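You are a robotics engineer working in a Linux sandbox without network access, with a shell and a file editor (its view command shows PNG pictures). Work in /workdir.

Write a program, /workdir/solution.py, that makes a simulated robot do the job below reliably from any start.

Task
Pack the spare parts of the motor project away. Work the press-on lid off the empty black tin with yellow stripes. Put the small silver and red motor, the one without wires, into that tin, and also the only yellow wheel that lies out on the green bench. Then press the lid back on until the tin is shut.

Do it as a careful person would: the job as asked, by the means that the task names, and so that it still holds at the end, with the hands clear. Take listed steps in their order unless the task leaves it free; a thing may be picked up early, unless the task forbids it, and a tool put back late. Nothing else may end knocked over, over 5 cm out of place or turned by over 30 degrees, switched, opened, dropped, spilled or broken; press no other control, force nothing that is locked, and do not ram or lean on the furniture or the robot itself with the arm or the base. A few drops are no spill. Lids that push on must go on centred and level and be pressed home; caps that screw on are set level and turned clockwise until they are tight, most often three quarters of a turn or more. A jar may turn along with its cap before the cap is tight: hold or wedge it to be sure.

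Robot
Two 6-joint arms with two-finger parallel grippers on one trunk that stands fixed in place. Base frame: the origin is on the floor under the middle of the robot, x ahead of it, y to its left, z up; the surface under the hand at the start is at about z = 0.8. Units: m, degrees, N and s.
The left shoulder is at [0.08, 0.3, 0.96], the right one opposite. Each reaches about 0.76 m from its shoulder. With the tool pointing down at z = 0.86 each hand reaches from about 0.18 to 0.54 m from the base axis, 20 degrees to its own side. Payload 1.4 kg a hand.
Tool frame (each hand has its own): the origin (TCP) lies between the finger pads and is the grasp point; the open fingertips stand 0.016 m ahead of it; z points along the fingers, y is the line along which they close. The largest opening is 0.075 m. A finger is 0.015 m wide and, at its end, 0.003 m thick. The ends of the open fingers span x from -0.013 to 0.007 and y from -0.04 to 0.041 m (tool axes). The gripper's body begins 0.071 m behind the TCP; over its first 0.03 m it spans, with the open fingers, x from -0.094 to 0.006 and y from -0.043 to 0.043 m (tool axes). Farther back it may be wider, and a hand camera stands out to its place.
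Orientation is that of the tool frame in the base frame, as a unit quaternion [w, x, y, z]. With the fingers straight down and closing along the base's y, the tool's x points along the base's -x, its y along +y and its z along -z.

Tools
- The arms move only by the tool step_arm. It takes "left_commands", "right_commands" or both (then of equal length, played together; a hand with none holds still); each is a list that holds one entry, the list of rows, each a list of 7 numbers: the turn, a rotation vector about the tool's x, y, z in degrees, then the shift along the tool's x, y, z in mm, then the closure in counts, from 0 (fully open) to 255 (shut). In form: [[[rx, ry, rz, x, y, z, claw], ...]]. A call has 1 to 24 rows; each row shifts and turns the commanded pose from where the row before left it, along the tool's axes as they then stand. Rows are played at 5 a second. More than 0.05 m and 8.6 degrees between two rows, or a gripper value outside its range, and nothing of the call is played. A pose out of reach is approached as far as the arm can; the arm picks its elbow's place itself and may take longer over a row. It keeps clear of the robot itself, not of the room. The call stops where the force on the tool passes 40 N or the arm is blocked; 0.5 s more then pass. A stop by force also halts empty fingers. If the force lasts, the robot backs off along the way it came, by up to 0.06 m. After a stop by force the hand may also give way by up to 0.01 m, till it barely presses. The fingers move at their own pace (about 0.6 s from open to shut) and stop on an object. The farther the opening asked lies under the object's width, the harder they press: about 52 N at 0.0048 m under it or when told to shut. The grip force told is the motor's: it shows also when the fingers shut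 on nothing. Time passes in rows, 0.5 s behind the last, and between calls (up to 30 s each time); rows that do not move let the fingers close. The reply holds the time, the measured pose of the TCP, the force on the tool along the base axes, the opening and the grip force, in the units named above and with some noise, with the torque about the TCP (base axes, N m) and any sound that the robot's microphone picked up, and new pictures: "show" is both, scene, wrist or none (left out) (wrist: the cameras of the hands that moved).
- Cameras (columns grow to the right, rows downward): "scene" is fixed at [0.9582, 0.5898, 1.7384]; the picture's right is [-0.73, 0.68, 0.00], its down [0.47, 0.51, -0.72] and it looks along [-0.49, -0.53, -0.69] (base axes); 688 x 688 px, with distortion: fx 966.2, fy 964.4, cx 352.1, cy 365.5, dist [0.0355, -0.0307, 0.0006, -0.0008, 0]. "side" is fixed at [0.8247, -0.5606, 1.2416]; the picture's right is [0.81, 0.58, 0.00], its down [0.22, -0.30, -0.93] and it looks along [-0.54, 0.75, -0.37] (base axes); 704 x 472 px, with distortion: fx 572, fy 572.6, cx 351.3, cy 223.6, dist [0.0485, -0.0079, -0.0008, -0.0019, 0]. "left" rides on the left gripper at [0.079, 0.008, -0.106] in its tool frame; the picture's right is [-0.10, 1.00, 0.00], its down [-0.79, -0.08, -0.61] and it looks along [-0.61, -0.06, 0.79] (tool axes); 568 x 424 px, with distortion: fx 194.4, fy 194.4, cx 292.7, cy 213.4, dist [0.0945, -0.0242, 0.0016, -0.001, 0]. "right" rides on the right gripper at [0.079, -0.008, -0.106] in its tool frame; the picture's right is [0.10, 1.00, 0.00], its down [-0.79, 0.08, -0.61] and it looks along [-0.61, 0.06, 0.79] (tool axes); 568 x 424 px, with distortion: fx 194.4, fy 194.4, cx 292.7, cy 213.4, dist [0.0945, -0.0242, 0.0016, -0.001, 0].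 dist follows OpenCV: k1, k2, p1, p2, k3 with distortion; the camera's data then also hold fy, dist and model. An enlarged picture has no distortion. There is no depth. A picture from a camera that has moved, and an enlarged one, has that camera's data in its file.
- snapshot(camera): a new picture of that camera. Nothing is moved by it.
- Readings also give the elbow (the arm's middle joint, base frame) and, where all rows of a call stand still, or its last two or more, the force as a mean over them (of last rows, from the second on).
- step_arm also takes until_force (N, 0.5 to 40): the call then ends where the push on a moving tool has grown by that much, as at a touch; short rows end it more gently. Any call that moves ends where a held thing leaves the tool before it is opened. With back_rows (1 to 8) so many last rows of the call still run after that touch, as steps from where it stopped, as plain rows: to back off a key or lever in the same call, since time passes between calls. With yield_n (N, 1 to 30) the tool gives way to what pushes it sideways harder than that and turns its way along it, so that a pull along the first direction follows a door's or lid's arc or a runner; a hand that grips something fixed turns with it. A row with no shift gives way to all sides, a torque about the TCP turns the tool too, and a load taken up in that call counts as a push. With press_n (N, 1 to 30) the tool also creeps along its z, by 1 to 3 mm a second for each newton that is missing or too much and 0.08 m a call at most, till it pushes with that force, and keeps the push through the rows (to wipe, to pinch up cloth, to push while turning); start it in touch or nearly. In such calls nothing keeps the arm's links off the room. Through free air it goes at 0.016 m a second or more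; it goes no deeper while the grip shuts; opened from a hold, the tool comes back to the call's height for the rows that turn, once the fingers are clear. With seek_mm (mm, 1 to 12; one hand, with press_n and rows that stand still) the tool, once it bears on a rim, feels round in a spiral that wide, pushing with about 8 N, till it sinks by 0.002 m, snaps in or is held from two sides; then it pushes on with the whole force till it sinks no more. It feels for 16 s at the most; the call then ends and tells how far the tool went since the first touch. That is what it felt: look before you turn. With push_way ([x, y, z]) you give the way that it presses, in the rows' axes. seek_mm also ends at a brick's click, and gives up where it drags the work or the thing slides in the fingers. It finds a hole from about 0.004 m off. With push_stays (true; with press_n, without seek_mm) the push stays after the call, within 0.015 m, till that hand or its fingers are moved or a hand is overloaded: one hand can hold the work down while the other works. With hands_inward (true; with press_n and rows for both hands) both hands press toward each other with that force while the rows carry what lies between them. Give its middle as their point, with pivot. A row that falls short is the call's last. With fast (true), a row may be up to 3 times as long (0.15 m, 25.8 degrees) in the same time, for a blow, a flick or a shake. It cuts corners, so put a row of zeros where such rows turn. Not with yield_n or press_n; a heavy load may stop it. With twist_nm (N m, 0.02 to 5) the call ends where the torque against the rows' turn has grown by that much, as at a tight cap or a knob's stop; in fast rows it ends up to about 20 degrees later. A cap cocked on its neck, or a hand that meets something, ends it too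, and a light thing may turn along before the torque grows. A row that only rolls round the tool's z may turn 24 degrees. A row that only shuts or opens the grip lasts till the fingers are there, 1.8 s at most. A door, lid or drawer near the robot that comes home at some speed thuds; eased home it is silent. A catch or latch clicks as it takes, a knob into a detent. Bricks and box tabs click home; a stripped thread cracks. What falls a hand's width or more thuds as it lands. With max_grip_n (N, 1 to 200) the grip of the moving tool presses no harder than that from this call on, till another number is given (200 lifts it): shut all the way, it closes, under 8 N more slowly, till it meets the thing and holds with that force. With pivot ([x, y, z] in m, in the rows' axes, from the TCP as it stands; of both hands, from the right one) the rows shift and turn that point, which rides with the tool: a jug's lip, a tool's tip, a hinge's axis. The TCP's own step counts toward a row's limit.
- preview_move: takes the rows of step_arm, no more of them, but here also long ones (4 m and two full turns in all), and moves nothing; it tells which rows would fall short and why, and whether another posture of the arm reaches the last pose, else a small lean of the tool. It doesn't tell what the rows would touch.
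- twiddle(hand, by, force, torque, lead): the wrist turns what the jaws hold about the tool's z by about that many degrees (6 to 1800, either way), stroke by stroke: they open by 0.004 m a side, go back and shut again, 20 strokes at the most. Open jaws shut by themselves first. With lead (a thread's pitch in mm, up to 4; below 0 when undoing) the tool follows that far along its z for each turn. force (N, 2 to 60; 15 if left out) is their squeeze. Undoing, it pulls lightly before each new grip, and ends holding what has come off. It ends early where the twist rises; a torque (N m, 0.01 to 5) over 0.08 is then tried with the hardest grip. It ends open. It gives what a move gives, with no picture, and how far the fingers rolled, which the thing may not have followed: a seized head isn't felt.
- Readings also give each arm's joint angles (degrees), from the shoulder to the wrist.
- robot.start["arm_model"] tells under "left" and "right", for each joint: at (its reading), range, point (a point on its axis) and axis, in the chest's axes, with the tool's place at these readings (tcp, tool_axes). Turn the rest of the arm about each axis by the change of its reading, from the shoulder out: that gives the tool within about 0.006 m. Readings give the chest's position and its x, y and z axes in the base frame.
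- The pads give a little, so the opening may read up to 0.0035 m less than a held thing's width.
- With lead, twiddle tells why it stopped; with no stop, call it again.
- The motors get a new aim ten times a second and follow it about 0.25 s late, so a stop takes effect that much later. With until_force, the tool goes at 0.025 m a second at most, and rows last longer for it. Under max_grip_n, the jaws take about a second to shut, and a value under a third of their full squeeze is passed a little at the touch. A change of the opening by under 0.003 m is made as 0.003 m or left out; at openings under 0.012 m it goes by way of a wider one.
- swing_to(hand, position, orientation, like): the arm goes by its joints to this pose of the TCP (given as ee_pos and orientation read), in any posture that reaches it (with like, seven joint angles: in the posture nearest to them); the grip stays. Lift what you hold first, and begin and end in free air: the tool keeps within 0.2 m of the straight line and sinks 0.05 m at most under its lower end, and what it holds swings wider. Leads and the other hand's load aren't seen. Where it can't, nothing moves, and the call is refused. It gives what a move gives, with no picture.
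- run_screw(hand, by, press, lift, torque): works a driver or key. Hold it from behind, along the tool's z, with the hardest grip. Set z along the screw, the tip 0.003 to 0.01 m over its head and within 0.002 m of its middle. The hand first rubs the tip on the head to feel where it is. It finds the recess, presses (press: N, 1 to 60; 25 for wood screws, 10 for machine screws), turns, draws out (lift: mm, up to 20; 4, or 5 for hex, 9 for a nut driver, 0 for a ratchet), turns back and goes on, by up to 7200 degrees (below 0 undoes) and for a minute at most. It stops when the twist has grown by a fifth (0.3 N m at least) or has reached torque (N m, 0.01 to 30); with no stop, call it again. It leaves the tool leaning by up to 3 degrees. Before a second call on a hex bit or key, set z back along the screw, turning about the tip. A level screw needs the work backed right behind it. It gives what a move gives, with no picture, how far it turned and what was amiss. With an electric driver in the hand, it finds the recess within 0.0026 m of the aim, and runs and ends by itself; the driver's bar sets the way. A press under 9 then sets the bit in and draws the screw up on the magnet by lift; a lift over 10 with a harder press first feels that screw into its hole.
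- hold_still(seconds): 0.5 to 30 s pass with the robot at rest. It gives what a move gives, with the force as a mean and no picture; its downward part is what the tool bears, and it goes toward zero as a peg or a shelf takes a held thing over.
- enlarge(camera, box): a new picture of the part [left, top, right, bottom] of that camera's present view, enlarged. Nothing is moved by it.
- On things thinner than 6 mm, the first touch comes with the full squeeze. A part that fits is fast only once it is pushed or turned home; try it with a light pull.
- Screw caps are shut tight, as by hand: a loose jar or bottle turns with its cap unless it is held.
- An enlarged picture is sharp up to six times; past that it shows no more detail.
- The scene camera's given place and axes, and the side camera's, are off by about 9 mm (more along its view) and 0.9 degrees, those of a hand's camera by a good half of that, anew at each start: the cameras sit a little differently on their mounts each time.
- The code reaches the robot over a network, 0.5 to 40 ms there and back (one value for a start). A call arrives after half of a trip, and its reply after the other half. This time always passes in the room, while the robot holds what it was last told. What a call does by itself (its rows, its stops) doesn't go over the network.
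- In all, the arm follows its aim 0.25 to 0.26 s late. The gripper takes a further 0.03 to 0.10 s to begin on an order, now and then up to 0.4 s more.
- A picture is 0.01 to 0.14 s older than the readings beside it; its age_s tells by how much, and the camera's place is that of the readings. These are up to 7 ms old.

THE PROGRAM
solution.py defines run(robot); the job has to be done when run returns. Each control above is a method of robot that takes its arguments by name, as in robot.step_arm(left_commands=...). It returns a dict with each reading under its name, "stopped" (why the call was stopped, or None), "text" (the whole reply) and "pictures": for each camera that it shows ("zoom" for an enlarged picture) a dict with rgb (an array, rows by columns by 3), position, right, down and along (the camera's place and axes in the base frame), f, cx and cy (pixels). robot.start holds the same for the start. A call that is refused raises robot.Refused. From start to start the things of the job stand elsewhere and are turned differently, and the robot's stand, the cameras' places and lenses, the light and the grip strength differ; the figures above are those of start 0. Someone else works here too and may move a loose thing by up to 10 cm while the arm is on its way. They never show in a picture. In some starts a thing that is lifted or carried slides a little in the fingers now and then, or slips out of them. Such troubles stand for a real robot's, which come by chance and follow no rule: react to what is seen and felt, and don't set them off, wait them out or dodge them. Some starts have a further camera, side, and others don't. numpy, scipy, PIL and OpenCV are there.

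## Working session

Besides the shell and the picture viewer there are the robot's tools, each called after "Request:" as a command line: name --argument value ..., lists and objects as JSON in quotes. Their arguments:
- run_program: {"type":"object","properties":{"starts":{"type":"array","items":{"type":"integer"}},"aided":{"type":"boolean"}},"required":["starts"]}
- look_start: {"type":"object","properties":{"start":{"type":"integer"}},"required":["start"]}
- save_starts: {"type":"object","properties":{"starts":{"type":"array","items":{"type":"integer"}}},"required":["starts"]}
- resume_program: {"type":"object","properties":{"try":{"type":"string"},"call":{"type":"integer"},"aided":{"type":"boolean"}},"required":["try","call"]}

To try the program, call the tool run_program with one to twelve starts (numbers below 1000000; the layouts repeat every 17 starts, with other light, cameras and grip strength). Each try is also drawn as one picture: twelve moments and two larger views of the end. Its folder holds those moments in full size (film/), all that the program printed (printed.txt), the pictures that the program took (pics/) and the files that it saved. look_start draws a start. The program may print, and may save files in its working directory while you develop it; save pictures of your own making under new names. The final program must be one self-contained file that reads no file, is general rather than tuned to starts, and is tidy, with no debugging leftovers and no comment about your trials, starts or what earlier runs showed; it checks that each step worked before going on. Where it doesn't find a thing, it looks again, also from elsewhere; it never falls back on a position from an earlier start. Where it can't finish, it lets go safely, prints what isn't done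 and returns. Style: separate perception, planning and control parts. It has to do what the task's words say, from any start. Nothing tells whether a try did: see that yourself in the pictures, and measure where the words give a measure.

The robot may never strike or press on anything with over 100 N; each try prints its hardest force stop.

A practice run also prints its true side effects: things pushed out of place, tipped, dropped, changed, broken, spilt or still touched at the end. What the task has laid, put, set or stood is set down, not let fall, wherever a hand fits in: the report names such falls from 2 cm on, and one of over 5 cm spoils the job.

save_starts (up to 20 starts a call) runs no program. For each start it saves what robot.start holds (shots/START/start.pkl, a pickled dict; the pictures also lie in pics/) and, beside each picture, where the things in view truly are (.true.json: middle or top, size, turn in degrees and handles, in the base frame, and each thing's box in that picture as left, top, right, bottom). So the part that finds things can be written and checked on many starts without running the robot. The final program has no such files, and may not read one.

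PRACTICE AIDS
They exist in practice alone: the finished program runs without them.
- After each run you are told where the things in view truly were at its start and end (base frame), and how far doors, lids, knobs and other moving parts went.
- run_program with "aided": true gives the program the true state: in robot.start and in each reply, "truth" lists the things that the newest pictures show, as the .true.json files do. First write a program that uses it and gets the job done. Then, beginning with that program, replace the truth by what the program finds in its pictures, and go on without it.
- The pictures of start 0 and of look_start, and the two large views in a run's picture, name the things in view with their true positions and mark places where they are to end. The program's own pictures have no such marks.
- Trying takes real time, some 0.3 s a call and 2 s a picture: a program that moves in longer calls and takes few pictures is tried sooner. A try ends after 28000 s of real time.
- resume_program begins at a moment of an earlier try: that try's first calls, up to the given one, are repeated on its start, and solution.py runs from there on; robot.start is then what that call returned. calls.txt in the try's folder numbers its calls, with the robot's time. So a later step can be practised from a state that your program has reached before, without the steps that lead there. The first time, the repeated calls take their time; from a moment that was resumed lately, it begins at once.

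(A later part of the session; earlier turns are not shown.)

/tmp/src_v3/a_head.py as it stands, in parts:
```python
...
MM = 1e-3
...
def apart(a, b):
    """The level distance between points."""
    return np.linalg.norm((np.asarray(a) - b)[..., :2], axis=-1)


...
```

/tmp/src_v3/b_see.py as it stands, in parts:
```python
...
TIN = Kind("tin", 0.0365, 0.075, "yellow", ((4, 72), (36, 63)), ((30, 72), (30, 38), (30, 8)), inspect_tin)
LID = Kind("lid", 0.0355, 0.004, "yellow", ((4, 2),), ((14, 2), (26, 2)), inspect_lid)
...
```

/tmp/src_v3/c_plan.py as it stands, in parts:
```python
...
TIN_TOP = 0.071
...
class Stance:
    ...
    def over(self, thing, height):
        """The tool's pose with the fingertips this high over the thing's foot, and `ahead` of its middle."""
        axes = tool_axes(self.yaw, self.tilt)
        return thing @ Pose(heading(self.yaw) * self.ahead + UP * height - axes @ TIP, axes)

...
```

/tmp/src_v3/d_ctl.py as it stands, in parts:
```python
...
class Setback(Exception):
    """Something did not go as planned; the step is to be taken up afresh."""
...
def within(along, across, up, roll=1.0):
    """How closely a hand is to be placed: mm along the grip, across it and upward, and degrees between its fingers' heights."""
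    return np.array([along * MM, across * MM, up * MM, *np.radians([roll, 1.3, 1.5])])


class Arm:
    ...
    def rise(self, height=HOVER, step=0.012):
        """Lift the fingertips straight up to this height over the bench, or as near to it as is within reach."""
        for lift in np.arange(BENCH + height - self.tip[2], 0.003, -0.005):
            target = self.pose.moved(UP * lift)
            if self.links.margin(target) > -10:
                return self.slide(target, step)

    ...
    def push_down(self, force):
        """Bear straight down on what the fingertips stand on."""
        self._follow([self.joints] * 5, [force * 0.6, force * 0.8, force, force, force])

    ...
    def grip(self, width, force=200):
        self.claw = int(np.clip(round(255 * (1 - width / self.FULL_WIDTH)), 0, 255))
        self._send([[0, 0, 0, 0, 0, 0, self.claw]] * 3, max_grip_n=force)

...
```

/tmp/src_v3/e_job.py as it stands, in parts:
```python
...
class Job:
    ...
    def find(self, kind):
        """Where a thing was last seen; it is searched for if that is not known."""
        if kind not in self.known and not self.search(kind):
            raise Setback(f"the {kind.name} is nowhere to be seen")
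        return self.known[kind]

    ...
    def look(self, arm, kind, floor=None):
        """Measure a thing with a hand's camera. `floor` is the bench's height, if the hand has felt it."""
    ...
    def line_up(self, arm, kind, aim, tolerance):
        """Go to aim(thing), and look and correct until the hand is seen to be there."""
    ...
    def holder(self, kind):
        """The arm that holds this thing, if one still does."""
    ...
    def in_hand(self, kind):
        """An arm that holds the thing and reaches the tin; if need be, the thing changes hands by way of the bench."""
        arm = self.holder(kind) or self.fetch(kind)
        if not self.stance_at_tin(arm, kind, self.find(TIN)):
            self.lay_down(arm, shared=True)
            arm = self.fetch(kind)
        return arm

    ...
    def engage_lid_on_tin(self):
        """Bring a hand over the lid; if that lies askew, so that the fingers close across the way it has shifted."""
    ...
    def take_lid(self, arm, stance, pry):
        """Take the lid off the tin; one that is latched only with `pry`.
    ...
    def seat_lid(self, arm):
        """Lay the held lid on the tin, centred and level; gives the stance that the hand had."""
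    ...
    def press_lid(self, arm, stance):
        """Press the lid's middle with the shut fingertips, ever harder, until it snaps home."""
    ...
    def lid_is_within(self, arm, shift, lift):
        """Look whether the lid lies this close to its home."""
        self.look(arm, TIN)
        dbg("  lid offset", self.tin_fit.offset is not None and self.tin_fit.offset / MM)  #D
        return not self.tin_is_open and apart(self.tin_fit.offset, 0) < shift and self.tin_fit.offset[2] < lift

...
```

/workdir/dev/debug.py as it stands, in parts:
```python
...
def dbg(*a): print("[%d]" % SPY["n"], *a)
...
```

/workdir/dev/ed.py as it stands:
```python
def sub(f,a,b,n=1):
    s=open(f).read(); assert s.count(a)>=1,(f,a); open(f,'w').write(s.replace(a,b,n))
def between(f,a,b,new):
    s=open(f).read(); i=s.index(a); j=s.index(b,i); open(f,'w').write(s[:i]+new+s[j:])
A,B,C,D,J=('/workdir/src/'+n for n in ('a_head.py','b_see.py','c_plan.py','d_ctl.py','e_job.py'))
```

```bash
cd /workdir && cat src/e_job.py
```

```text
# ---------------------------------------------------------------- the job

@dataclass(frozen=True)
class Grip:
    """How a thing is taken off the bench: the opening, the squeeze, the widths that mean it is held,
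    the stances to choose from, and the play (mm) that the fingers have along the grip and across it."""
    opening: float
    force: float
    widths: tuple
    tilts: tuple
    yaws: tuple
    play: tuple


GRIPS = {
    LID: Grip(0.075, 25, (0.064, 0.074), (20, 14, 26, 32), ANY_YAW, (2.5, 1.8)),
    MOTOR: Grip(0.046, 30, (0.013, 0.028), (10, 20, 0, 30, -10, 38, -20, -30), LENGTHWISE, (4.5, 4.5)),
    WHEEL: Grip(0.050, 25, (0.022, 0.033), (20, 10, 0, 30, -10, 38, -20), ANY_YAW, (2.5, 3.5)),
}
LID_WIDTHS = (0.066, 0.0698)
ENTRY_TILTS = (23, 28, 33, 38)
WORK_AREA = bench_grid((0.20, 0.70), (-0.48, 0.48), 0.003)
LOOKOUTS = ((0.42, 0.10), (0.42, 0.34), (0.32, 0.12), (0.48, 0.22))


def around(point, radius):
    return WORK_AREA[apart(WORK_AREA, point) < radius]


class Job:
    def __init__(self, robot):
        self.robot = robot
        self.arms = [Arm(robot, side, self.hear) for side in ("left", "right")]
        self.fixed_cameras = [name for name in ("scene", "side") if name in robot.start["pictures"]]
        self.known = {}
        self.left_hand_at = {}
        self.tin_fit = None
        self.latched = True
        self.parked = set()

    # -- finding things

    def hear(self, sound):
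        """The lid pops as it comes loose and snaps as it goes home."""
        if "pop" in sound or "snap" in sound:
            self.latched = sound.rfind("snap") > sound.rfind("pop")
            dbg("    heard", sound)  #D

    def spot(self, kind, wide, enlarge, places):
        """The thing's fit among the likeliest places of a wide view, or None."""
        for guess in candidates(wide, kind, places, 3):
            close = enlarge(guess.p + kind.middle, kind.bound + 0.015)
            fit = close and recognise(close, kind, guess)
            log_fit(kind, close, guess, fit)  #D
            if fit and fit.quality > kind.proof and abs(fit.pose.p[2] - BENCH) < 0.03:
                return fit
        return None

    def fixed_view(self, camera):
        return View(self.robot.snapshot(camera=camera)["pictures"][camera])

    def spot_from_afar(self, kind, camera, places):
        wide = self.fixed_view(camera)

        def enlarge(point, half):
            picture = close_up(self.robot, camera, wide, point, half)
            return picture and View(picture)

        return self.spot(kind, wide, enlarge, places)

    def spot_by_hand(self, kind, arm, places):
        return self.spot(kind, arm.wide_view(), arm.close_view, places)

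    def glance(self, kind, arms, places=WORK_AREA):
        """Look for a thing with the fixed cameras and those of these arms, as they stand."""
        fits = itertools.chain((self.spot_from_afar(kind, name, places) for name in self.fixed_cameras),
                               (self.spot_by_hand(kind, arm, places) for arm in arms))
        fit = next(filter(None, fits), None)
        return fit and self.note(kind, fit)

    def search(self, kind):
        """Look for a thing from here and then from other places; gives its pose, or None."""
        found = self.glance(kind, self.arms)
        for (x, y), arm in itertools.product(LOOKOUTS, self.arms):
            if not found:
                place = standing([x, y * arm.outward, BENCH])
                self.hover(arm, Stance(bearing(place.p - arm.links.base), 10).over(place, HOVER + 0.02))
                found = self.glance(kind, [arm])
        return found

    def find(self, kind):
        """Where a thing was last seen; it is searched for if that is not known."""
        if kind not in self.known and not self.search(kind):
            raise Setback(f"the {kind.name} is nowhere to be seen")
        return self.known[kind]

    def note(self, kind, fit):
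        if kind is TIN:
            self.tin_fit = fit
        self.left_hand_at.pop(kind, None)
        self.known[kind] = Pose(fit.pose.p, fit.pose.R if kind is MOTOR else np.eye(3))
        return self.known[kind]

    @property
    def tin_is_open(self):
        return self.tin_fit.offset is None

    def look(self, arm, kind, floor=None):
        """Measure a thing with a hand's camera. `floor` is the bench's height, if the hand has felt it."""
        guess = self.known.pop(kind)
        view = arm.close_view(guess.p + kind.middle, kind.bound + 0.012)
        if view:
            arm.hide_load(view)
        fit = view and recognise(view, kind, guess)
        log_fit(kind, view, guess, fit, arm)  #D
        fit = fit or self.spot_by_hand(kind, arm, around(guess.p, 0.16))
        if not fit:
            raise Setback(f"the {kind.name} is not where it was")
        if floor is not None:
            eye, top = arm.camera, UP * kind.height * 0.8
            sight = fit.pose.p + top - eye
            fit.pose.p = eye + sight * (floor + top[2] - eye[2]) / sight[2] - top
        elif kind is not MOTOR:
            fit.pose = arm.level_by(fit.pose)
        return self.note(kind, fit)

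    def obstacles(self, but=None):
        return [(kind, pose) for kind, pose in self.known.items() if kind is not but]

    # -- bringing a hand to a thing

    def park(self, arm):
        if arm not in self.parked:
            arm.rise()
            arm.travel(Stance(-25 * arm.outward, 0).over(standing([0.33, 0.37 * arm.outward, BENCH]), HOVER + 0.03))
            self.parked.add(arm)

    def hover(self, arm, pose):
        for other in self.arms:
            if other is not arm:
                self.park(other)
        self.parked.discard(arm)
        arm.rise()
        arm.travel(pose)

    def engage(self, kind, arms, plan):
        """Bring the best placed hand over a thing, following it if it has been moved; plan(arm, thing) gives a stance."""
        for _ in range(4):
            thing = on_bench(self.find(kind))
            options = [(arm, stance) for arm in arms for stance in [plan(arm, thing)] if stance]
            if not options:
                raise Setback(f"the {kind.name} is out of reach")
            arm, stance = max(options, key=lambda option: option[1].merit)
            dbg("engage", kind.name, arm.side, stance.yaw, stance.tilt, round(stance.merit), thing.p * 1000)  #D
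            self.hover(arm, stance.over(thing, HOVER))
            seen = self.look(arm, kind)
            if apart(seen.p, thing.p) < 0.03 and seen.angle_to(thing) < 20:
                return arm, stance
        raise Setback(f"the {kind.name} keeps moving")

    def line_up(self, arm, kind, aim, tolerance):
        """Go to aim(thing), and look and correct until the hand is seen to be there."""
        for _ in range(4):
            arm.place(aim(self.known[kind]), tolerance)
            error, _ = arm.miss(aim(self.look(arm, kind)))
            dbg("  line_up", kind.name, "h %.1f" % ((arm.tip[2] - self.known[kind].p[2]) / MM), "err", (error[:3] / MM).round(1), np.degrees(error[3:]).round(1))  #D
            if apart(error, 0) > 0.02:
                raise Setback(f"the {kind.name} has moved")
            if np.all(np.abs(error) < 2 * tolerance) or kind is MOTOR and abs(error[1]) < 0.004:
                return

    def stance_at_tin(self, arm, kind, tin):
        """How this arm would bring a thing to the tin, or None if it cannot."""
        if kind is not LID:
            return arm.stance(tin, 0.035, ENTRY_TILTS)
        return arm.stance(tin, TIN_TOP, (arm.load_tilt,) if arm.load is LID else GRIPS[LID].tilts)

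    def carry_to_tin(self, arm):
        kind = arm.load
        _, stance = self.engage(TIN, [arm], lambda arm, tin: self.stance_at_tin(arm, kind, tin))
        self.check_held(kind)
        if not self.tin_is_open:
            raise Setback("the tin is not open")
        return stance

    # -- taking and laying down

    def holder(self, kind):
        """The arm that holds this thing, if one still does."""
        for arm in self.arms:
            if arm.load is kind:
                low, high = GRIPS[kind].widths
                if low < arm.width < high:
                    return arm
                self.let_go_of_load(arm)
        return None

    def let_go_of_load(self, arm):
        self.left_hand_at[arm.load] = arm.tip
        arm.load = None

    def check_held(self, kind):
        if not self.holder(kind):
            raise Setback(f"the {kind.name} is not in the hand")

    def fetch(self, kind):
        """Take a thing off the bench, with a hand that also reaches the tin if there is one."""
        grip = GRIPS[kind]

        def plan(arm, thing):
            onward = self.stance_at_tin(arm, kind, tin)
            tilts = (onward.tilt, *grip.tilts) if onward and kind is LID else grip.tilts
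            stance = arm.stance(thing, 0.002, tilts, yaws=grip.yaws, width=grip.opening, obstacles=self.obstacles(kind))
            if stance and onward:
                stance.merit += 100
            return stance

        tin, close = self.find(TIN), within(*np.multiply(grip.play, 0.4), 2, 0.4)
        arm, stance = self.engage(kind, self.arms, plan)
        stance.ahead = 0.003 * np.sign(stance.tilt)
        arm.grip(grip.opening)
        self.line_up(arm, kind, lambda thing: stance.over(thing, 0.050), within(3, 3, 4))
        self.line_up(arm, kind, lambda thing: stance.over(thing, kind.height + 0.008), close)
        start = 0.010 if kind is MOTOR else 0.003
        for _ in range(4):
            floor = arm.touch_down(stance.over(self.known[kind], stance.heel + start), start + 0.018) - stance.heel
            dbg("  floor", "%.1f" % ((floor - self.known[kind].p[2]) / MM))  #D
            error, _ = arm.miss(stance.over(self.look(arm, kind, floor), 0))
            dbg("  at bench", kind.name, (error[:2] / MM).round(1))  #D
            if apart(error, 0) > 0.025:
                raise Setback(f"the {kind.name} has moved")
            if np.all(np.abs(error[:2]) < np.multiply(grip.play, MM)):
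                break
            arm.slide(arm.pose.moved(UP * 0.008))
            arm.place(stance.over(self.known[kind], stance.heel + 0.007), close)
            start = 0.002
        arm.grip(0, grip.force)
        arm.load, arm.load_pose = kind, arm.pose.inverse() @ self.known.pop(kind)
        dbg("  gripped", kind.name, arm.width)  #D
        self.check_held(kind)
        arm.rise()
        self.check_held(kind)
        return arm

    def lay_down(self, arm, shared=False):
        """Set what the hand holds down on bare bench; `shared` means that both hands should reach it there."""
        kind, grip = arm.load, GRIPS[arm.load]
        bases = [a.links.base for a in (self.arms if shared else [arm])]
        spots = rank_spots(arm.tip, self.obstacles(), bases, kind.radius + 0.06)
        tilts, yaws = arm.load_tilt + np.array([0, -8, 8, -16, 16]), LENGTHWISE if shared else ANY_YAW
        for _ in range(6):
            views = [arm.wide_view(), *map(self.fixed_view, self.fixed_cameras)]
            bare = np.any([looks_bare(view, spots, kind.radius + 0.03) for view in views], 0)
            dbg("  spots", len(spots), bare.sum(), "tilt", tilts[0])  #D
            options = ((spot, arm.stance(spot, 0.002, tilts, yaws=yaws, width=grip.opening, obstacles=self.obstacles()))
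                       for spot in map(standing, spots[np.argsort(~bare, kind="stable")][:12]))
            spot, stance = next((option for option in options if option[1]), (None, None))
            if not stance:
                break
            self.hover(arm, stance.over(spot, HOVER))
            if looks_bare(arm.wide_view(), spot.p[None], kind.radius + 0.012)[0]:
                arm.place(stance.over(spot, 0.022), within(3, 3, 3))
                floor = arm.touch_down(stance.over(spot, 0.020), 0.045) - stance.heel
                self.check_held(kind)
                laid = arm.pose @ arm.load_pose
                self.let_go_of_load(arm)
                arm.grip(grip.opening)
                self.known[kind] = Pose(np.array([*laid.p[:2], floor]), yawed(bearing(laid.R[:, 0]) * (kind is MOTOR)))
                arm.rise(0.05, 0.006)
                self.look(arm, kind)
                return
            spots = spots[apart(spots, spot.p) > 0.05]
        raise Setback(f"no bare place was found for the {kind.name}")

    def in_hand(self, kind):
        """An arm that holds the thing and reaches the tin; if need be, the thing changes hands by way of the bench."""
        arm = self.holder(kind) or self.fetch(kind)
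        if not self.stance_at_tin(arm, kind, self.find(TIN)):
            self.lay_down(arm, shared=True)
            arm = self.fetch(kind)
        return arm

    # -- opening the tin

    def engage_lid_on_tin(self):
        """Bring a hand over the lid; if that lies askew, so that the fingers close across the way it has shifted."""
        def plan(arm, tin):
            offset, yaws = np.zeros(3) if self.tin_is_open else self.tin_fit.offset, ANY_YAW
            if apart(offset, 0) > 0.004:
                yaws = [(yaw, 40 * abs(np.cross(heading(yaw), unit(offset * [1, 1, 0]))[2])) for yaw, _ in ANY_YAW]
            return arm.stance(tin, TIN_TOP, GRIPS[LID].tilts, yaws=yaws)

        return self.engage(TIN, self.arms, plan)

    def lever_lid(self, arm):
        """Pinch the lid's edge lightly, slide the fingertips down on to the tin's rim, then squeeze and rock."""
        arm.grip(0.063, 8)
        s = "w %.1f" % (arm.width / MM)  #D
        if self.latched and arm.width > LID_WIDTHS[0]:
            arm.push_down(10)
            s += " push %.1f" % (arm.width / MM)  #D
        arm.grip(0.063, 200 if self.latched else GRIPS[LID].force)
        s += " full %.1f" % (arm.width / MM)  #D
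        for angle in (5, 5, -8, -8):
            if self.latched and LID_WIDTHS[0] < arm.width < LID_WIDTHS[1]:
                arm.tip_back(angle, 10)
                s += " tip %.1f" % (arm.width / MM)  #D
        dbg("  pry", s, self.latched)  #D

    def lift_lid(self, arm, tin, lid):
        """Lift the gripped lid; if it snaps back or the tin is seen to come along, lower it again. Tells whether it is off."""
        grasp, self.latched = arm.pose, False
        for lift in (0.008, 0.016, 0.028):
            if not self.latched:
                arm.slide(grasp.moved(UP * lift), 0.004)
        if arm.width < LID_WIDTHS[0]:
            raise Setback("the lid is not in the hand")
        if not self.latched:
            carried = arm.pose @ grasp.inverse() @ tin
            view = arm.close_view(carried.p + TIN.middle, TIN.bound + 0.012)
            log_fit(TIN, view, carried, lid_on_tin(view, [carried]), arm)  #D
            self.latched = lid_on_tin(view, [carried]) is not None
        if not self.latched:
            arm.load, arm.load_pose = LID, grasp.inverse() @ lid
            arm.rise()
            self.measure_held_lid(arm)
            self.latched = self.look(arm, TIN).p[2] > tin.p[2] + 0.012
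        if self.latched:
            arm.load, self.known[TIN] = None, tin
            arm.place(grasp.moved(UP * 0.003), within(2, 2, 2))
        return not self.latched

    def take_lid(self, arm, stance, pry):
        """Take the lid off the tin; one that is latched only with `pry`.

        The grip's width tells whether the fingertips are over the lid's edge, on it, or under it on the tin.
        """
        def lid(tin):
            return tin.moved(UP * TIN_TOP + (0 if self.tin_is_open else self.tin_fit.offset * [1, 1, 0]))

        def aim(tin):
            return stance.over(lid(tin), height - TIN_TOP + stance.ahead * np.tan(np.radians(stance.tilt)))

        stance.ahead, yaw = 0.0035, stance.yaw
        arm.grip(0.075)
        for height, tolerance in ((0.094, within(2, 2, 3)), (0.081, within(1, 0.7, 1.5, 0.5))):
            self.line_up(arm, TIN, aim, tolerance)
        height = 0.0704
        for attempt in range(1, 13):
            if self.tin_is_open or self.latched and not pry:
                return
            self.line_up(arm, TIN, aim, within(0.8, 0.8, 0.4, 0.3))
            tin, before = self.known[TIN], arm.pose
            dbg("  pry h %.1f latched %s offset" % (height / MM, self.latched), self.tin_fit.offset is not None and self.tin_fit.offset / MM)  #D
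            with contextlib.suppress(Setback):
                if self.latched:
                    self.lever_lid(arm)
                else:
                    arm.grip(0, GRIPS[LID].force)
            width = arm.width
            unheard = attempt % 4 == 0 and width < LID_WIDTHS[1]
            if width > LID_WIDTHS[0] and (unheard or not self.latched) and self.lift_lid(arm, tin, lid(tin)):
                return
            arm.grip(0.075)
            arm.slide(before.moved(UP * 0.008))
            height += -0.001 if width < LID_WIDTHS[0] else 0.0006 if width > LID_WIDTHS[1] else -0.0001
            stance.yaw = yaw + (0, 8, -8)[attempt % 3]
            self.look(arm, TIN)
        raise Setback("the lid does not come off")

    def measure_held_lid(self, arm):
        self.check_held(LID)
        guess = arm.pose @ arm.load_pose
        view = arm.close_view(guess.p, 0.045)
        fit = inspect_lid(view, [guess])
        log_fit(LID, view, guess, fit, arm)  #D
        if fit:
            arm.load_pose = arm.pose.inverse() @ fit.pose
        dbg("  lid in hand", fit and arm.load_pose.p / MM, fit and round(fit.pose.lean, 1), round(arm.load_tilt))  #D

    def open_tin(self):
        if not self.holder(LID):
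            arm, stance = self.engage_lid_on_tin()
            if not self.tin_is_open:
                self.take_lid(arm, stance, pry=True)
        if self.holder(LID):
            self.lay_down(self.holder(LID))

    # -- filling the tin

    def put_in_tin(self, arm, kind):
        """Reach as deep into the tin as the fingers fit, and open them there."""
        stance = self.carry_to_tin(arm)
        opening = arm.width + 0.005
        depth, stance.ahead = deepest_entry(stance.tilt, opening)
        self.line_up(arm, TIN, lambda tin: stance.over(tin, TIN_TOP + 0.014), within(1.5, 1.5, 3))
        above = arm.pose
        for share in (0.4, 1.0):
            arm.place(stance.over(self.known[TIN], TIN_TOP - share * depth), within(1.5, 1.5, 2))
        dbg("  in tin", stance.tilt, "%.0f" % (depth / MM), arm.miss(stance.over(self.known[TIN], TIN_TOP - depth))[0][:3] / MM, arm.width)  #D
        self.check_held(kind)
        self.let_go_of_load(arm)
        arm.grip(opening)
        arm.grip(opening - 0.004)
        dbg("  released", arm.width, arm.reply[arm.side + "_finger_force"])  #D
        arm.slide(above, 0.006)
        arm.rise()
        arm.grip(0.075)

    def stow(self, kind):
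        """What lies in the tin cannot be seen: a thing is in it if it left the hand there and is not on the bench."""
        tin = self.find(TIN)
        if not self.holder(kind) and kind in self.left_hand_at and apart(self.left_hand_at[kind], tin.p) < 0.06:
            if not self.search(kind):
                return
        arm = self.in_hand(kind)
        self.put_in_tin(arm, kind)
        if self.glance(kind, [arm], around(self.known[TIN].p, 0.12)):
            raise Setback(f"the {kind.name} lies beside the tin")

    # -- shutting the tin

    def seat_lid(self, arm):
        """Lay the held lid on the tin, centred and level; gives the stance that the hand had."""
        def aim(gap):
            def pose(tin):
                lid = stance.over(tin, TIN_TOP) @ arm.load_pose
                return Pose(tin.p + UP * (TIN_TOP + gap), upright(lid.axis).T @ lid.R) @ arm.load_pose.inverse()
            return pose

        self.measure_held_lid(arm)
        stance = self.carry_to_tin(arm)
        self.measure_held_lid(arm)
        self.line_up(arm, TIN, aim(0.030), within(1.5, 1.5, 3))
        self.line_up(arm, TIN, aim(0.012), within(0.6, 0.6, 1.5, 0.5))
        self.measure_held_lid(arm)
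        tin = self.known[TIN]
        target = aim(0.005)(tin)
        for _ in range(4):
            arm.place(target, within(0.4, 0.4, 0.8, 0.5))
            view = arm.close_view(tin.p + TIN.middle, TIN.bound + 0.012)
            fit = lid_on_tin(view, [tin])
            log_fit(TIN, view, tin, fit, arm)  #D
            dbg("  seat offset", fit and fit.offset / MM)  #D
            if not fit or apart(fit.offset, 0) < 0.0008 and fit.offset[2] < 0.0045:
                break
            target = target.moved(arm.tip - target.apply(TIP) + UP * 0.003 - fit.offset)
        self.check_held(LID)
        self.let_go_of_load(arm)
        arm.grip(0.075)
        arm.rise(TIN_TOP + 0.025, 0.005)
        return stance

    def press_lid(self, arm, stance):
        """Press the lid's middle with the shut fingertips, ever harder, until it snaps home."""
        stance.ahead = 0.004
        arm.grip(0, 30)
        for height in (0.014, 0.0075):
            arm.place(stance.over(self.known[TIN], TIN_TOP + height), within(1, 1, 1))
        with contextlib.suppress(Setback):
            for force in (5, 12, 18, 24, 30, 34, 38):
                if not self.latched:
                    arm.push_down(force)
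                    dbg("  press", force, (arm.tip - self.known[TIN].p) / MM)  #D
            arm.push_down(0)
        arm.rise(TIN_TOP + 0.03)
        arm.grip(0.075)

    def lid_is_within(self, arm, shift, lift):
        """Look whether the lid lies this close to its home."""
        self.look(arm, TIN)
        dbg("  lid offset", self.tin_fit.offset is not None and self.tin_fit.offset / MM)  #D
        return not self.tin_is_open and apart(self.tin_fit.offset, 0) < shift and self.tin_fit.offset[2] < lift

    def shut_tin(self):
        self.find(TIN)
        if not self.holder(LID) and not self.tin_is_open:
            arm, stance = self.engage_lid_on_tin()
            if not self.latched:
                self.take_lid(arm, stance, pry=False)
        if self.holder(LID) or self.tin_is_open:
            self.latched = False
            arm = self.in_hand(LID)
            stance = self.seat_lid(arm)
            if not self.lid_is_within(arm, 0.002, 0.005):
                raise Setback("the lid does not lie centred")
            self.press_lid(arm, stance)
        if not (self.lid_is_within(arm, 0.002, 0.002) and self.latched):
            self.latched = False
            raise Setback("the lid has not snapped home")

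    # -- the course of the job

    def prepare(self):
        for arm in self.arms:
            for _ in range(4):
                if not arm.calibrated and not arm.calibrate():
                    arm.travel(arm.pose.moved([0.02, 0, 0.02]))
        for arm in self.arms:
            self.park(arm)
        for arm in self.arms:
            if not arm.calibrated and not arm.calibrate():
                raise Setback(f"the {arm.side} camera does not see its fingertips")
        for kind in (TIN, MOTOR, WHEEL):
            self.glance(kind, self.arms)

    def recover(self):
        """Get the hands free and up, keeping hold of what they carry; they are to come from another side next time."""
        for kind in GRIPS:
            self.holder(kind)
        self.known.pop(TIN, None)
        for arm in self.arms:
            arm.shunned.append(arm.pose)
            if arm.load is None and arm.width > 0.06:
                arm.grip(0.075)
            arm.rise()
            if arm.load is None:
                arm.grip(0.075)

    def persist(self, step, tries=7):
        for _ in range(tries):
            try:
                step()
                return True
            except (Setback, self.robot.Refused) as setback:
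                print(f"Setback: {setback}")
                with contextlib.suppress(Setback, self.robot.Refused):
                    self.recover()
        return False

    def clear_hands(self):
        for arm in self.arms:
            if arm.load and self.holder(arm.load):
                self.lay_down(arm)
            self.park(arm)

    def do(self):
        steps = [("getting ready", self.prepare),
                 ("taking the lid off", self.open_tin),
                 ("putting the motor in", lambda: self.stow(MOTOR)),
                 ("putting the wheel in", lambda: self.stow(WHEEL)),
                 ("pressing the lid on", self.shut_tin)]
        while steps and self.persist(steps[0][1]):
            dbg("DONE", steps[0][0])  #D
            steps.pop(0)
        self.persist(self.clear_hands)
        print("Not done: " + ", ".join(name for name, _ in steps) if steps else "The parts are packed and the tin is shut.")


def run(robot):
    robot = Spy(robot)  #D
    Job(robot).do()
    finish()  #D
```

```bash
cd /workdir && cat dev/build.py && ls runs | tail -14 && cat runs/037_start5/printed.txt | cut -c1-220 | head -220
```

```text
import glob,sys,re
parts=[open(f).read() for f in sorted(glob.glob('/workdir/src/[a-e]_*.py'))]
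src=''.join(parts)
if 'final' in sys.argv:
    src=''.join(l for l in src.splitlines(True) if not l.rstrip().endswith('#D'))
else:
    src+='\n\n'+open('/workdir/dev/debug.py').read()
    for a in sys.argv[1:]: src+='\n'+open(a).read()
open('/workdir/solution.py','w').write(src); compile(src,'s','exec'); print(len(src.splitlines()),'lines')
034_start9
035_start2
036_start10
036_start11
036_start12
036_start15
036_start16
036_start8
037_start10
037_start13
037_start14
037_start3
037_start5
037_start8
[3] calibrate left [ 3.6 -1.8 -0.2] [ 0.03  0.03 -0.22]
[4] calibrate right [-1.9  2.1 -2.5] [-0.03 -0.03  0.13]
[10]     see tin #6 [420.9 137.5 814.5] lean 0.4 rim 100 band 100 foot 100 flank 66 dot 100
[12]     see motor #8 [ 412.1 -104.8  796.6] lean 0.0 cap 68 outline 84
[14]     see wheel #10 [445.6 242.6 794.6] lean 0.8 dish 100 tyre 100 tread 100
[14] DONE getting ready
[14] engage tin left -20 20 46 [420.88 137.5  800.  ]
[16]     see tin #11 [411.  151.6 802. ] lean 0.8 rim 97 band 100 foot 92 flank 35 dot 100
[19]     see tin #12 [411.4 151.6 801.6] lean 0.1 rim 95 band 100 foot 85 flank 45 lid 71 dot 100
[19]   line_up tin h 95.0 err [-0.   2.4  0.3] [ 0.5 -0.2  0.1]
[22]     see tin #13 [411.3 151.5 801.1] lean 0.0 rim 93 band 100 foot 88 flank 41 lid 54 dot 100
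[22]   line_up tin h 82.5 err [-0.3 -0.1 -0.2] [-0.  -0.1 -0.1]
[36]     see tin #14 [410.6 150.  800.7] lean 0.1 rim 93 band 100 foot 90 flank 48 lid 25 dot 100
[36]   line_up tin h 71.6 err [-0.4 -1.   0. ] [-0.2 -0.1  0.2]
[36]   pry h 70.4 latched True offset [-0.25  0.1   0.21]
[41]     heard pop
[44]     see tin #15 [412.5 151.7 801. ] lean 0.2 rim 94 band 100 foot 83 flank 41 dot 100
[52]     see tin #16 [414.1 151.  800.9] lean 0.4 rim 95 band 100 foot 87 flank 64 dot 100
[52]   line_up tin h 70.8 err [ 0.6 -0.6 -0.1] [ 0.2 -0.7 -0. ]
[52]   pry h 69.4 latched False offset [25.86 -9.88 -0.49]
[57]     see tin #17 None None None
[59]     see lid #18 [441.2 142.  913.3] lean 0.7 loose_dot 100 loose_top 38 loose_foot 43
[59]   lid in hand [-0.4  -0.34 16.19] 0.7 19
[60]     see tin #19 [413.8 151.  802.1] lean 0.1 rim 95 band 0 foot 85 flank 50 mouth 100
[63]   spots 87 53 tilt 18.588451700832028
[77]     touch z [  0.2  -2.   -4.3  -7.3 -10.2 -13.4 -16.8 -18.3 -18.4 -18.4] xy [ 1.5 -0.9] [ 0.9 -0.8] eased [  0.7  -1.4 -17.8]
[80]     see lid #24 [300.2  77.6 803.4] lean 0.7 loose_dot 100 loose_top 100 loose_foot 92
[80] DONE taking the lid off
[80] engage motor right 0 10 144 [ 412.11 -104.78  800.  ]
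[84]     see motor #25 [428.4 -86.5 796.6] lean 0.0 cap 86 outline 88
[88]     see motor #26 [421.3 -83.9 795.7] lean 0.0 cap 86 outline 90
[88]   line_up motor h 49.9 err [3.  9.  0.1] [-0.2 -0.1  0.5]
[91]     see motor #27 [422.3 -82.6 796.6] lean 0.0 cap 84 outline 89
[91]   line_up motor h 50.6 err [ 0.8 -0.2 -0.6] [ 0.3  0.1 -1.3]
[94]     see motor #28 [419.7 -82.1 796.6] lean 0.0 cap 83 outline 88
[94]   line_up motor h 25.8 err [-0.2  3.5 -1.8] [0.3 0.3 0.5]
[99]     touch z [2.  0.6 0.6 0.4] xy [1.1 1.3] [1.  1.3] eased [1.  1.2 1.4]
[99]   floor 11.4
[100]     see motor #29 [418.  -80.8 797.4] lean 0.0 cap 71 outline 86
[100]   at bench motor [-9.2  1.7]
[109]     touch z [ 1.6  0.6 -2.6 -3.1 -3.1] xy [1.7 0.4] [1.9 0.2] eased [ 1.2 -0.8 -2.4]
[109]   floor -0.4
[110]     see motor #30 [419.5 -84.7 798.8] lean 0.0 cap 60 outline 86
[110]   at bench motor [-2.1 -0.1]
[111]   gripped motor 0.019
[112] engage tin right 50 38 36 [414.   150.85 800.  ]
[115]     see tin #31 [421.7 167.6 819.9] lean 5.7 rim 100 band 100 foot 93 flank 68 mouth 97
[117]     see tin #32 [409.7 165.5 820.1] lean 0.2 rim 100 band 94 foot 97 flank 64 mouth 98
[117]   line_up tin h 86.1 err [-0.   3.  -1.1] [-0.8 -0.2  0.4]
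[121]   in tin 38 26 [ 0.33 -0.3  -0.18] 0.019
[123]   released 0.0199 0.1
[128]     see motor #34 None None None
[130] DONE putting the motor in
[130] engage wheel left 30 10 127 [445.63 242.64 800.  ]
[135]     see wheel #37 [448.4 245.  797.4] lean 1.1 dish 100 tyre 100 tread 100
[138]     see wheel #38 [448.8 243.  797.3] lean 0.2 dish 100 tyre 100 tread 100
[138]   line_up wheel h 51.2 err [-0.4  0.7 -1.2] [-0.  -0.1 -0.4]
[140]     see wheel #39 [448.8 242.8 797.8] lean 0.3 dish 100 tyre 100 tread 100
[140]   line_up wheel h 16.1 err [-0.1  0.3 -1.1] [ 0.  -0.4 -0.4]
[146]     touch z [ 0.7 -2.1 -2.4 -2.4 -2.7] xy [0.6 0.6] [0.4 1. ] eased [ 0.8  0.9 -2. ]
[146]   floor 1.0
[147]     see wheel #40 [448.9 242.7 798.1] lean 0.2 dish 100 tyre 100 tread 100
[147]   at bench wheel [-1.5 -0.4]
[148]   gripped wheel 0.0293
[149] engage tin left -20 23 46 [409.76 165.15 800.  ]
[152]     see tin #41 [410.3 148.8 801.8] lean 1.1 rim 97 band 100 foot 88 flank 59 mouth 100
[154]     see tin #42 [412.6 149.3 800.2] lean 0.1 rim 93 band 100 foot 90 flank 50 mouth 100
[154]   line_up tin h 88.4 err [ 0.1 -0.6 -3.4] [-0.1 -0.1 -0.2]
[156]   in tin 23 28 [ 0.79  0.4  -0.71] 0.0293
[158]   released 0.0305 0.0
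[163]     see wheel #44 None None None
[164]     see wheel #45 None None None
[165]     see wheel #46 None None None
[167]     see wheel #48 None None None
[168]     see wheel #49 None None None
[169]     see wheel #50 None None None
[171]     see wheel #52 None None None
[172]     see wheel #53 None None None
[173]     see wheel #54 None None None
[173] DONE putting the wheel in
[173] engage lid right 60 32 146 [300.48  78.22 800.  ]
[176]     see lid #55 [299.5  90.2 817.7] lean 1.0 loose_dot 100 loose_top 100 loose_foot 54
[179]     see lid #56 [299.2  93.  817.5] lean 0.2 loose_dot 78 loose_top 100 loose_foot 100
[179]   line_up lid h 47.8 err [1.2 2.4 2.2] [0.2 1.1 0.1]
[183]     see lid #57 [298.9  94.2 816.9] lean 0.1 loose_dot 73 loose_top 100 loose_foot 89
[183]   line_up lid h 11.0 err [0.8 1.3 1. ] [ 0.4 -0.   0.1]
[189]     touch z [ 1.1 -2.3 -4.7 -4.8 -4.7] xy [0.6 0.7] [0.5 1.1] eased [ 0.5  1.1 -4.1]
[189]   floor -1.1
[190]     see lid #58 [298.5  95.  816.7] lean 0.3 loose_dot 68 loose_top 92 loose_foot 92
[190]   at bench lid [1.3 0.8]
[191]   gripped lid 0.0696
[193]     see lid #59 [299.4  91.6 909.6] lean 1.2 loose_dot 100 loose_top 72 loose_foot 35
[193]   lid in hand [ 5.11 -0.95 15.73] 1.2 31
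[193] engage tin right 50 31.22430841606768 33 [412.59 149.39 800.  ]
[195]     see tin #60 [413.9 163.5 818.9] lean 0.9 rim 100 band 100 foot 100 flank 68 mouth 100
[196]     see lid #61 [408.2 146.5 912.1] lean 0.3 loose_dot 100 loose_top 98 loose_foot 19
[196]   lid in hand [ 4.53 -0.49 15.93] 0.3 31
[198]     see tin #62 [409.8 165.1 819. ] lean 0.1 rim 100 band 100 foot 92 flank 62 mouth 100
[198]   line_up tin h 102.4 err [0.8 3.9 0.9] [ 0.   0.2 -0.4]
[200]     see tin #63 [410.2 164.9 819.3] lean 0.0 rim 100 band 100 foot 94 flank 62 mouth 100
[200]   line_up tin h 103.5 err [ 0.5 -0.3 -0.2] [ 0.2  0.  -0.4]
[206]     see tin #64 [410.8 164.7 819.6] lean 0.0 rim 100 band 100 foot 95 flank 67 mouth 79
[206]   line_up tin h 85.6 err [ 0.3 -0.1 -0.3] [ 0.2 -0.  -0.2]
[207]     see lid #65 [411.1 164.4 904.2] lean 0.1 loose_dot 100 loose_top 98 loose_foot 16
[207]   lid in hand [ 3.59 -0.99 14.98] 0.1 31
[210]     see tin #66 [410.7 165.2 820. ] lean 1.1 rim 100 band 100 foot 95 flank 68 dot 100
[210]   seat offset [1.47 1.23 0.26]
Setback: the right arm was stopped: stopped in row 1 (right hand): the held thing left the tool; the commanded pose is now the measured one
[217]     see tin #68 None None None
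[218]     see tin #69 None None None
[219]     see tin #70 None None None
[221]     see tin #72 [397.1 153.8 814.1] lean 0.5 rim 85 band 95 foot 98 flank 78 dot 80
[221] engage tin left -40 20 44 [397.1  153.84 800.  ]
[225]     see tin #73 [410.8 150.9 803. ] lean 0.4 rim 73 band 100 foot 81 flank 59 lid 92 dot 100
[229]     see tin #74 [413.2 152.6 802.9] lean 0.1 rim 71 band 100 foot 85 flank 100 lid 88 dot 100
[229]   line_up tin h 93.5 err [0.  1.7 1.7] [-0.2 -0.3 -0.5]
[233]     see tin #75 [412.3 151.8 802.3] lean 0.1 rim 62 band 96 foot 86 flank 100 lid 67 dot 100
[233]   line_up tin h 82.8 err [ 0.3 -1.1 -0.5] [ 0.1 -0.1 -0.2]
[235]     see tin #76 [412.1 150.7 801.9] lean 0.1 rim 66 band 93 foot 86 flank 100 lid 89 dot 100
[235]   line_up tin h 72.3 err [ 0.9 -1.  -0.6] [ 0.1 -0.6 -0.1]
[235]   pry h 70.4 latched False offset [ 0.39 -0.17  0.54]
[239]     see tin #77 [413.2 149.1 802. ] lean 0.3 rim 95 band 100 foot 95 flank 100 dot 100
[243]     see tin #78 [415.4 148.2 801.4] lean 1.8 rim 50 band 50 foot 21 flank 87 lid 36 dot 100
[243]   line_up tin h 71.3 err [ 0.7 -0.6 -0.7] [ 1.  -0.8  0.2]
[248]     see tin #79 [413.5 147.6 801.7] lean 0.3 rim 52 band 46 foot 24 flank 81 lid 30 dot 92
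[248]   line_up tin h 70.1 err [ 0.2 -0.3  0.6] [-0.   0.2 -0.1]
[248]   pry h 69.4 latched False offset [ 0.24 -0.68  0.66]
[253]     see tin #80 None None None
[255]     see lid #81 [407.4 149.1 915.4] lean 2.1 loose_dot 100 loose_top 56 loose_foot 53
[255]   lid in hand [ 2.91 -0.67 13.23] 2.1 21
[256]     see tin #82 [395.7 148.3 802.2] lean 2.0 rim 96 band 100 foot 89 flank 56 mouth 98
[257]     see lid #83 [407.8 149.1 915.6] lean 0.7 loose_dot 100 loose_top 57 loose_foot 53
[257]   lid in hand [ 2.87 -0.63 13.03] 0.7 21
[257] engage tin left -20 21.392392455610228 46 [400.18 148.06 800.  ]
[259]     see tin #84 [401.  148.5 801.9] lean 0.4 rim 96 band 100 foot 83 flank 52 mouth 100
[260]     see lid #85 [396.7 147.6 918.3] lean 2.1 loose_dot 100 loose_top 59 loose_foot 62
[260]   lid in hand [ 3.33 -0.58 13.34] 2.1 22
[263]     see tin #86 [399.9 148.1 801.5] lean 0.1 rim 97 band 100 foot 86 flank 55 mouth 100
[263]   line_up tin h 100.0 err [ 0.5  0.8 -0.2] [0.2 0.7 0.1]
[267]     see tin #87 [400.5 149.4 801.2] lean 0.0 rim 95 band 100 foot 88 flank 52 mouth 87
[267]   line_up tin h 81.1 err [0.  1.1 0.7] [ 0.1  0.1 -0.3]
[268]     see lid #88 [400.3 148.  883.6] lean 0.9 loose_dot 67 loose_top 62 loose_foot 92
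[268]   lid in hand [ 2.98 -0.89 13.46] 0.9 23
[282]     see tin #89 [400.  148.5 801.1] lean 0.1 rim 95 band 100 foot 93 flank 62 dot 100
[282]   seat offset [-0.28  1.14  6.06]
[285]     see tin #90 [400.2 148.1 800.8] lean 0.1 rim 93 band 100 foot 93 flank 57 dot 100
[285]   seat offset [-0.2  -0.08  2.63]
[288]     see tin #91 [400.  148.  803.3] lean 0.4 rim 61 band 100 foot 95 flank 37 lid 4 dot 100
[288]   lid offset [-0.08  0.15  0.92]
[300]   press 5 [-1.59 -0.29 73.71]
[301]   press 12 [-2.18 -0.15 72.57]
[302]     heard snap
[302]   press 18 [-2.5   0.46 70.66]
[306]     see tin #92 [399.5 148.3 801.8] lean 0.5 rim 97 band 100 foot 93 flank 55 lid 53 dot 100
[306]   lid offset [ 0.24 -0.15 -0.34]
[306] DONE pressing the lid on
The parts are packed and the tin is shut.
calls 308 t 292.2 looks 73 place: n 34 iters 0.7 unsettled 1
............................................................................................................................................................................................................................
```

```bash
cd /workdir && cp -r src /tmp/src_v3b && PYTHONPATH=dev python3 - <<'EOF'
from ed import *
between(J,'    def lid_is_within(self','    # -- the course of the job','''    def lid_is_within(self, shift, lift):
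        """Whether the lid was last seen this close to its home."""
        dbg("  lid offset", self.tin_fit.offset is not None and self.tin_fit.offset / MM)  #D
        return not self.tin_is_open and apart(self.tin_fit.offset, 0) < shift and self.tin_fit.offset[2] < lift

    def shut_tin(self):
        """A lid that lies askew, or that would not go home under a press, is taken up and laid on anew."""
        self.find(TIN)
        if not self.holder(LID) and not self.tin_is_open:
            arm, stance = self.engage_lid_on_tin()
            self.line_up(arm, TIN, lambda tin: stance.over(tin, TIN_TOP + 0.025), within(2, 2, 3))
            if not self.latched and (self.pressed or not self.lid_is_within(0.002, 0.005)):
                self.take_lid(arm, stance, pry=False)
        if self.holder(LID) or self.tin_is_open:
            self.latched = self.pressed = False
            arm = self.in_hand(LID)
            stance = self.seat_lid(arm)
        if not self.latched:
            if not self.lid_is_within(0.002, 0.005):
                raise Setback("the lid does not lie centred")
            self.press_lid(arm, stance)
        if not (self.latched and self.lid_is_within(0.002, 0.002)):
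            self.latched = False
            raise Setback("the lid has not snapped home")

''')
sub(J,'''        arm.rise(TIN_TOP + 0.025, 0.005)
        return stance''','''        arm.rise(TIN_TOP + 0.025, 0.005)
        self.look(arm, TIN)
        return stance''')
sub(J,'''            arm.push_down(0)
        arm.rise(TIN_TOP + 0.03)
        arm.grip(0.075)
''','''            arm.push_down(0)
        self.pressed = True
        arm.rise(TIN_TOP + 0.03)
        arm.grip(0.075)
        self.look(arm, TIN)
''')
sub(J,'''        self.latched = True
        self.parked''','''        self.latched, self.pressed = True, False
        self.parked''')
sub(J,'stance.merit += 100\n','stance.merit += 100 + onward.merit\n')
EOF
grep -n "def between" -A8 dev/ed.py; python3 dev/build.py; sed -n '/def lid_is_within/,/def prepare/p' src/e_job.py
```

```text
3:def between(f,a,b,new):
4-    s=open(f).read(); i=s.index(a); j=s.index(b,i); open(f,'w').write(s[:i]+new+s[j:])
5-A,B,C,D,J=('/workdir/src/'+n for n in ('a_head.py','b_see.py','c_plan.py','d_ctl.py','e_job.py'))
1584 lines
    def lid_is_within(self, shift, lift):
        """Whether the lid was last seen this close to its home."""
        dbg("  lid offset", self.tin_fit.offset is not None and self.tin_fit.offset / MM)  #D
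        return not self.tin_is_open and apart(self.tin_fit.offset, 0) < shift and self.tin_fit.offset[2] < lift

    def shut_tin(self):
        """A lid that lies askew, or that would not go home under a press, is taken up and laid on anew."""
        self.find(TIN)
        if not self.holder(LID) and not self.tin_is_open:
            arm, stance = self.engage_lid_on_tin()
            self.line_up(arm, TIN, lambda tin: stance.over(tin, TIN_TOP + 0.025), within(2, 2, 3))
            if not self.latched and (self.pressed or not self.lid_is_within(0.002, 0.005)):
                self.take_lid(arm, stance, pry=False)
        if self.holder(LID) or self.tin_is_open:
            self.latched = self.pressed = False
            arm = self.in_hand(LID)
            stance = self.seat_lid(arm)
        if not self.latched:
            if not self.lid_is_within(0.002, 0.005):
                raise Setback("the lid does not lie centred")
            self.press_lid(arm, stance)
        if not (self.latched and self.lid_is_within(0.002, 0.002)):
            self.latched = False
            raise Setback("the lid has not snapped home")

    # -- the course of the job

    def prepare(self):
```

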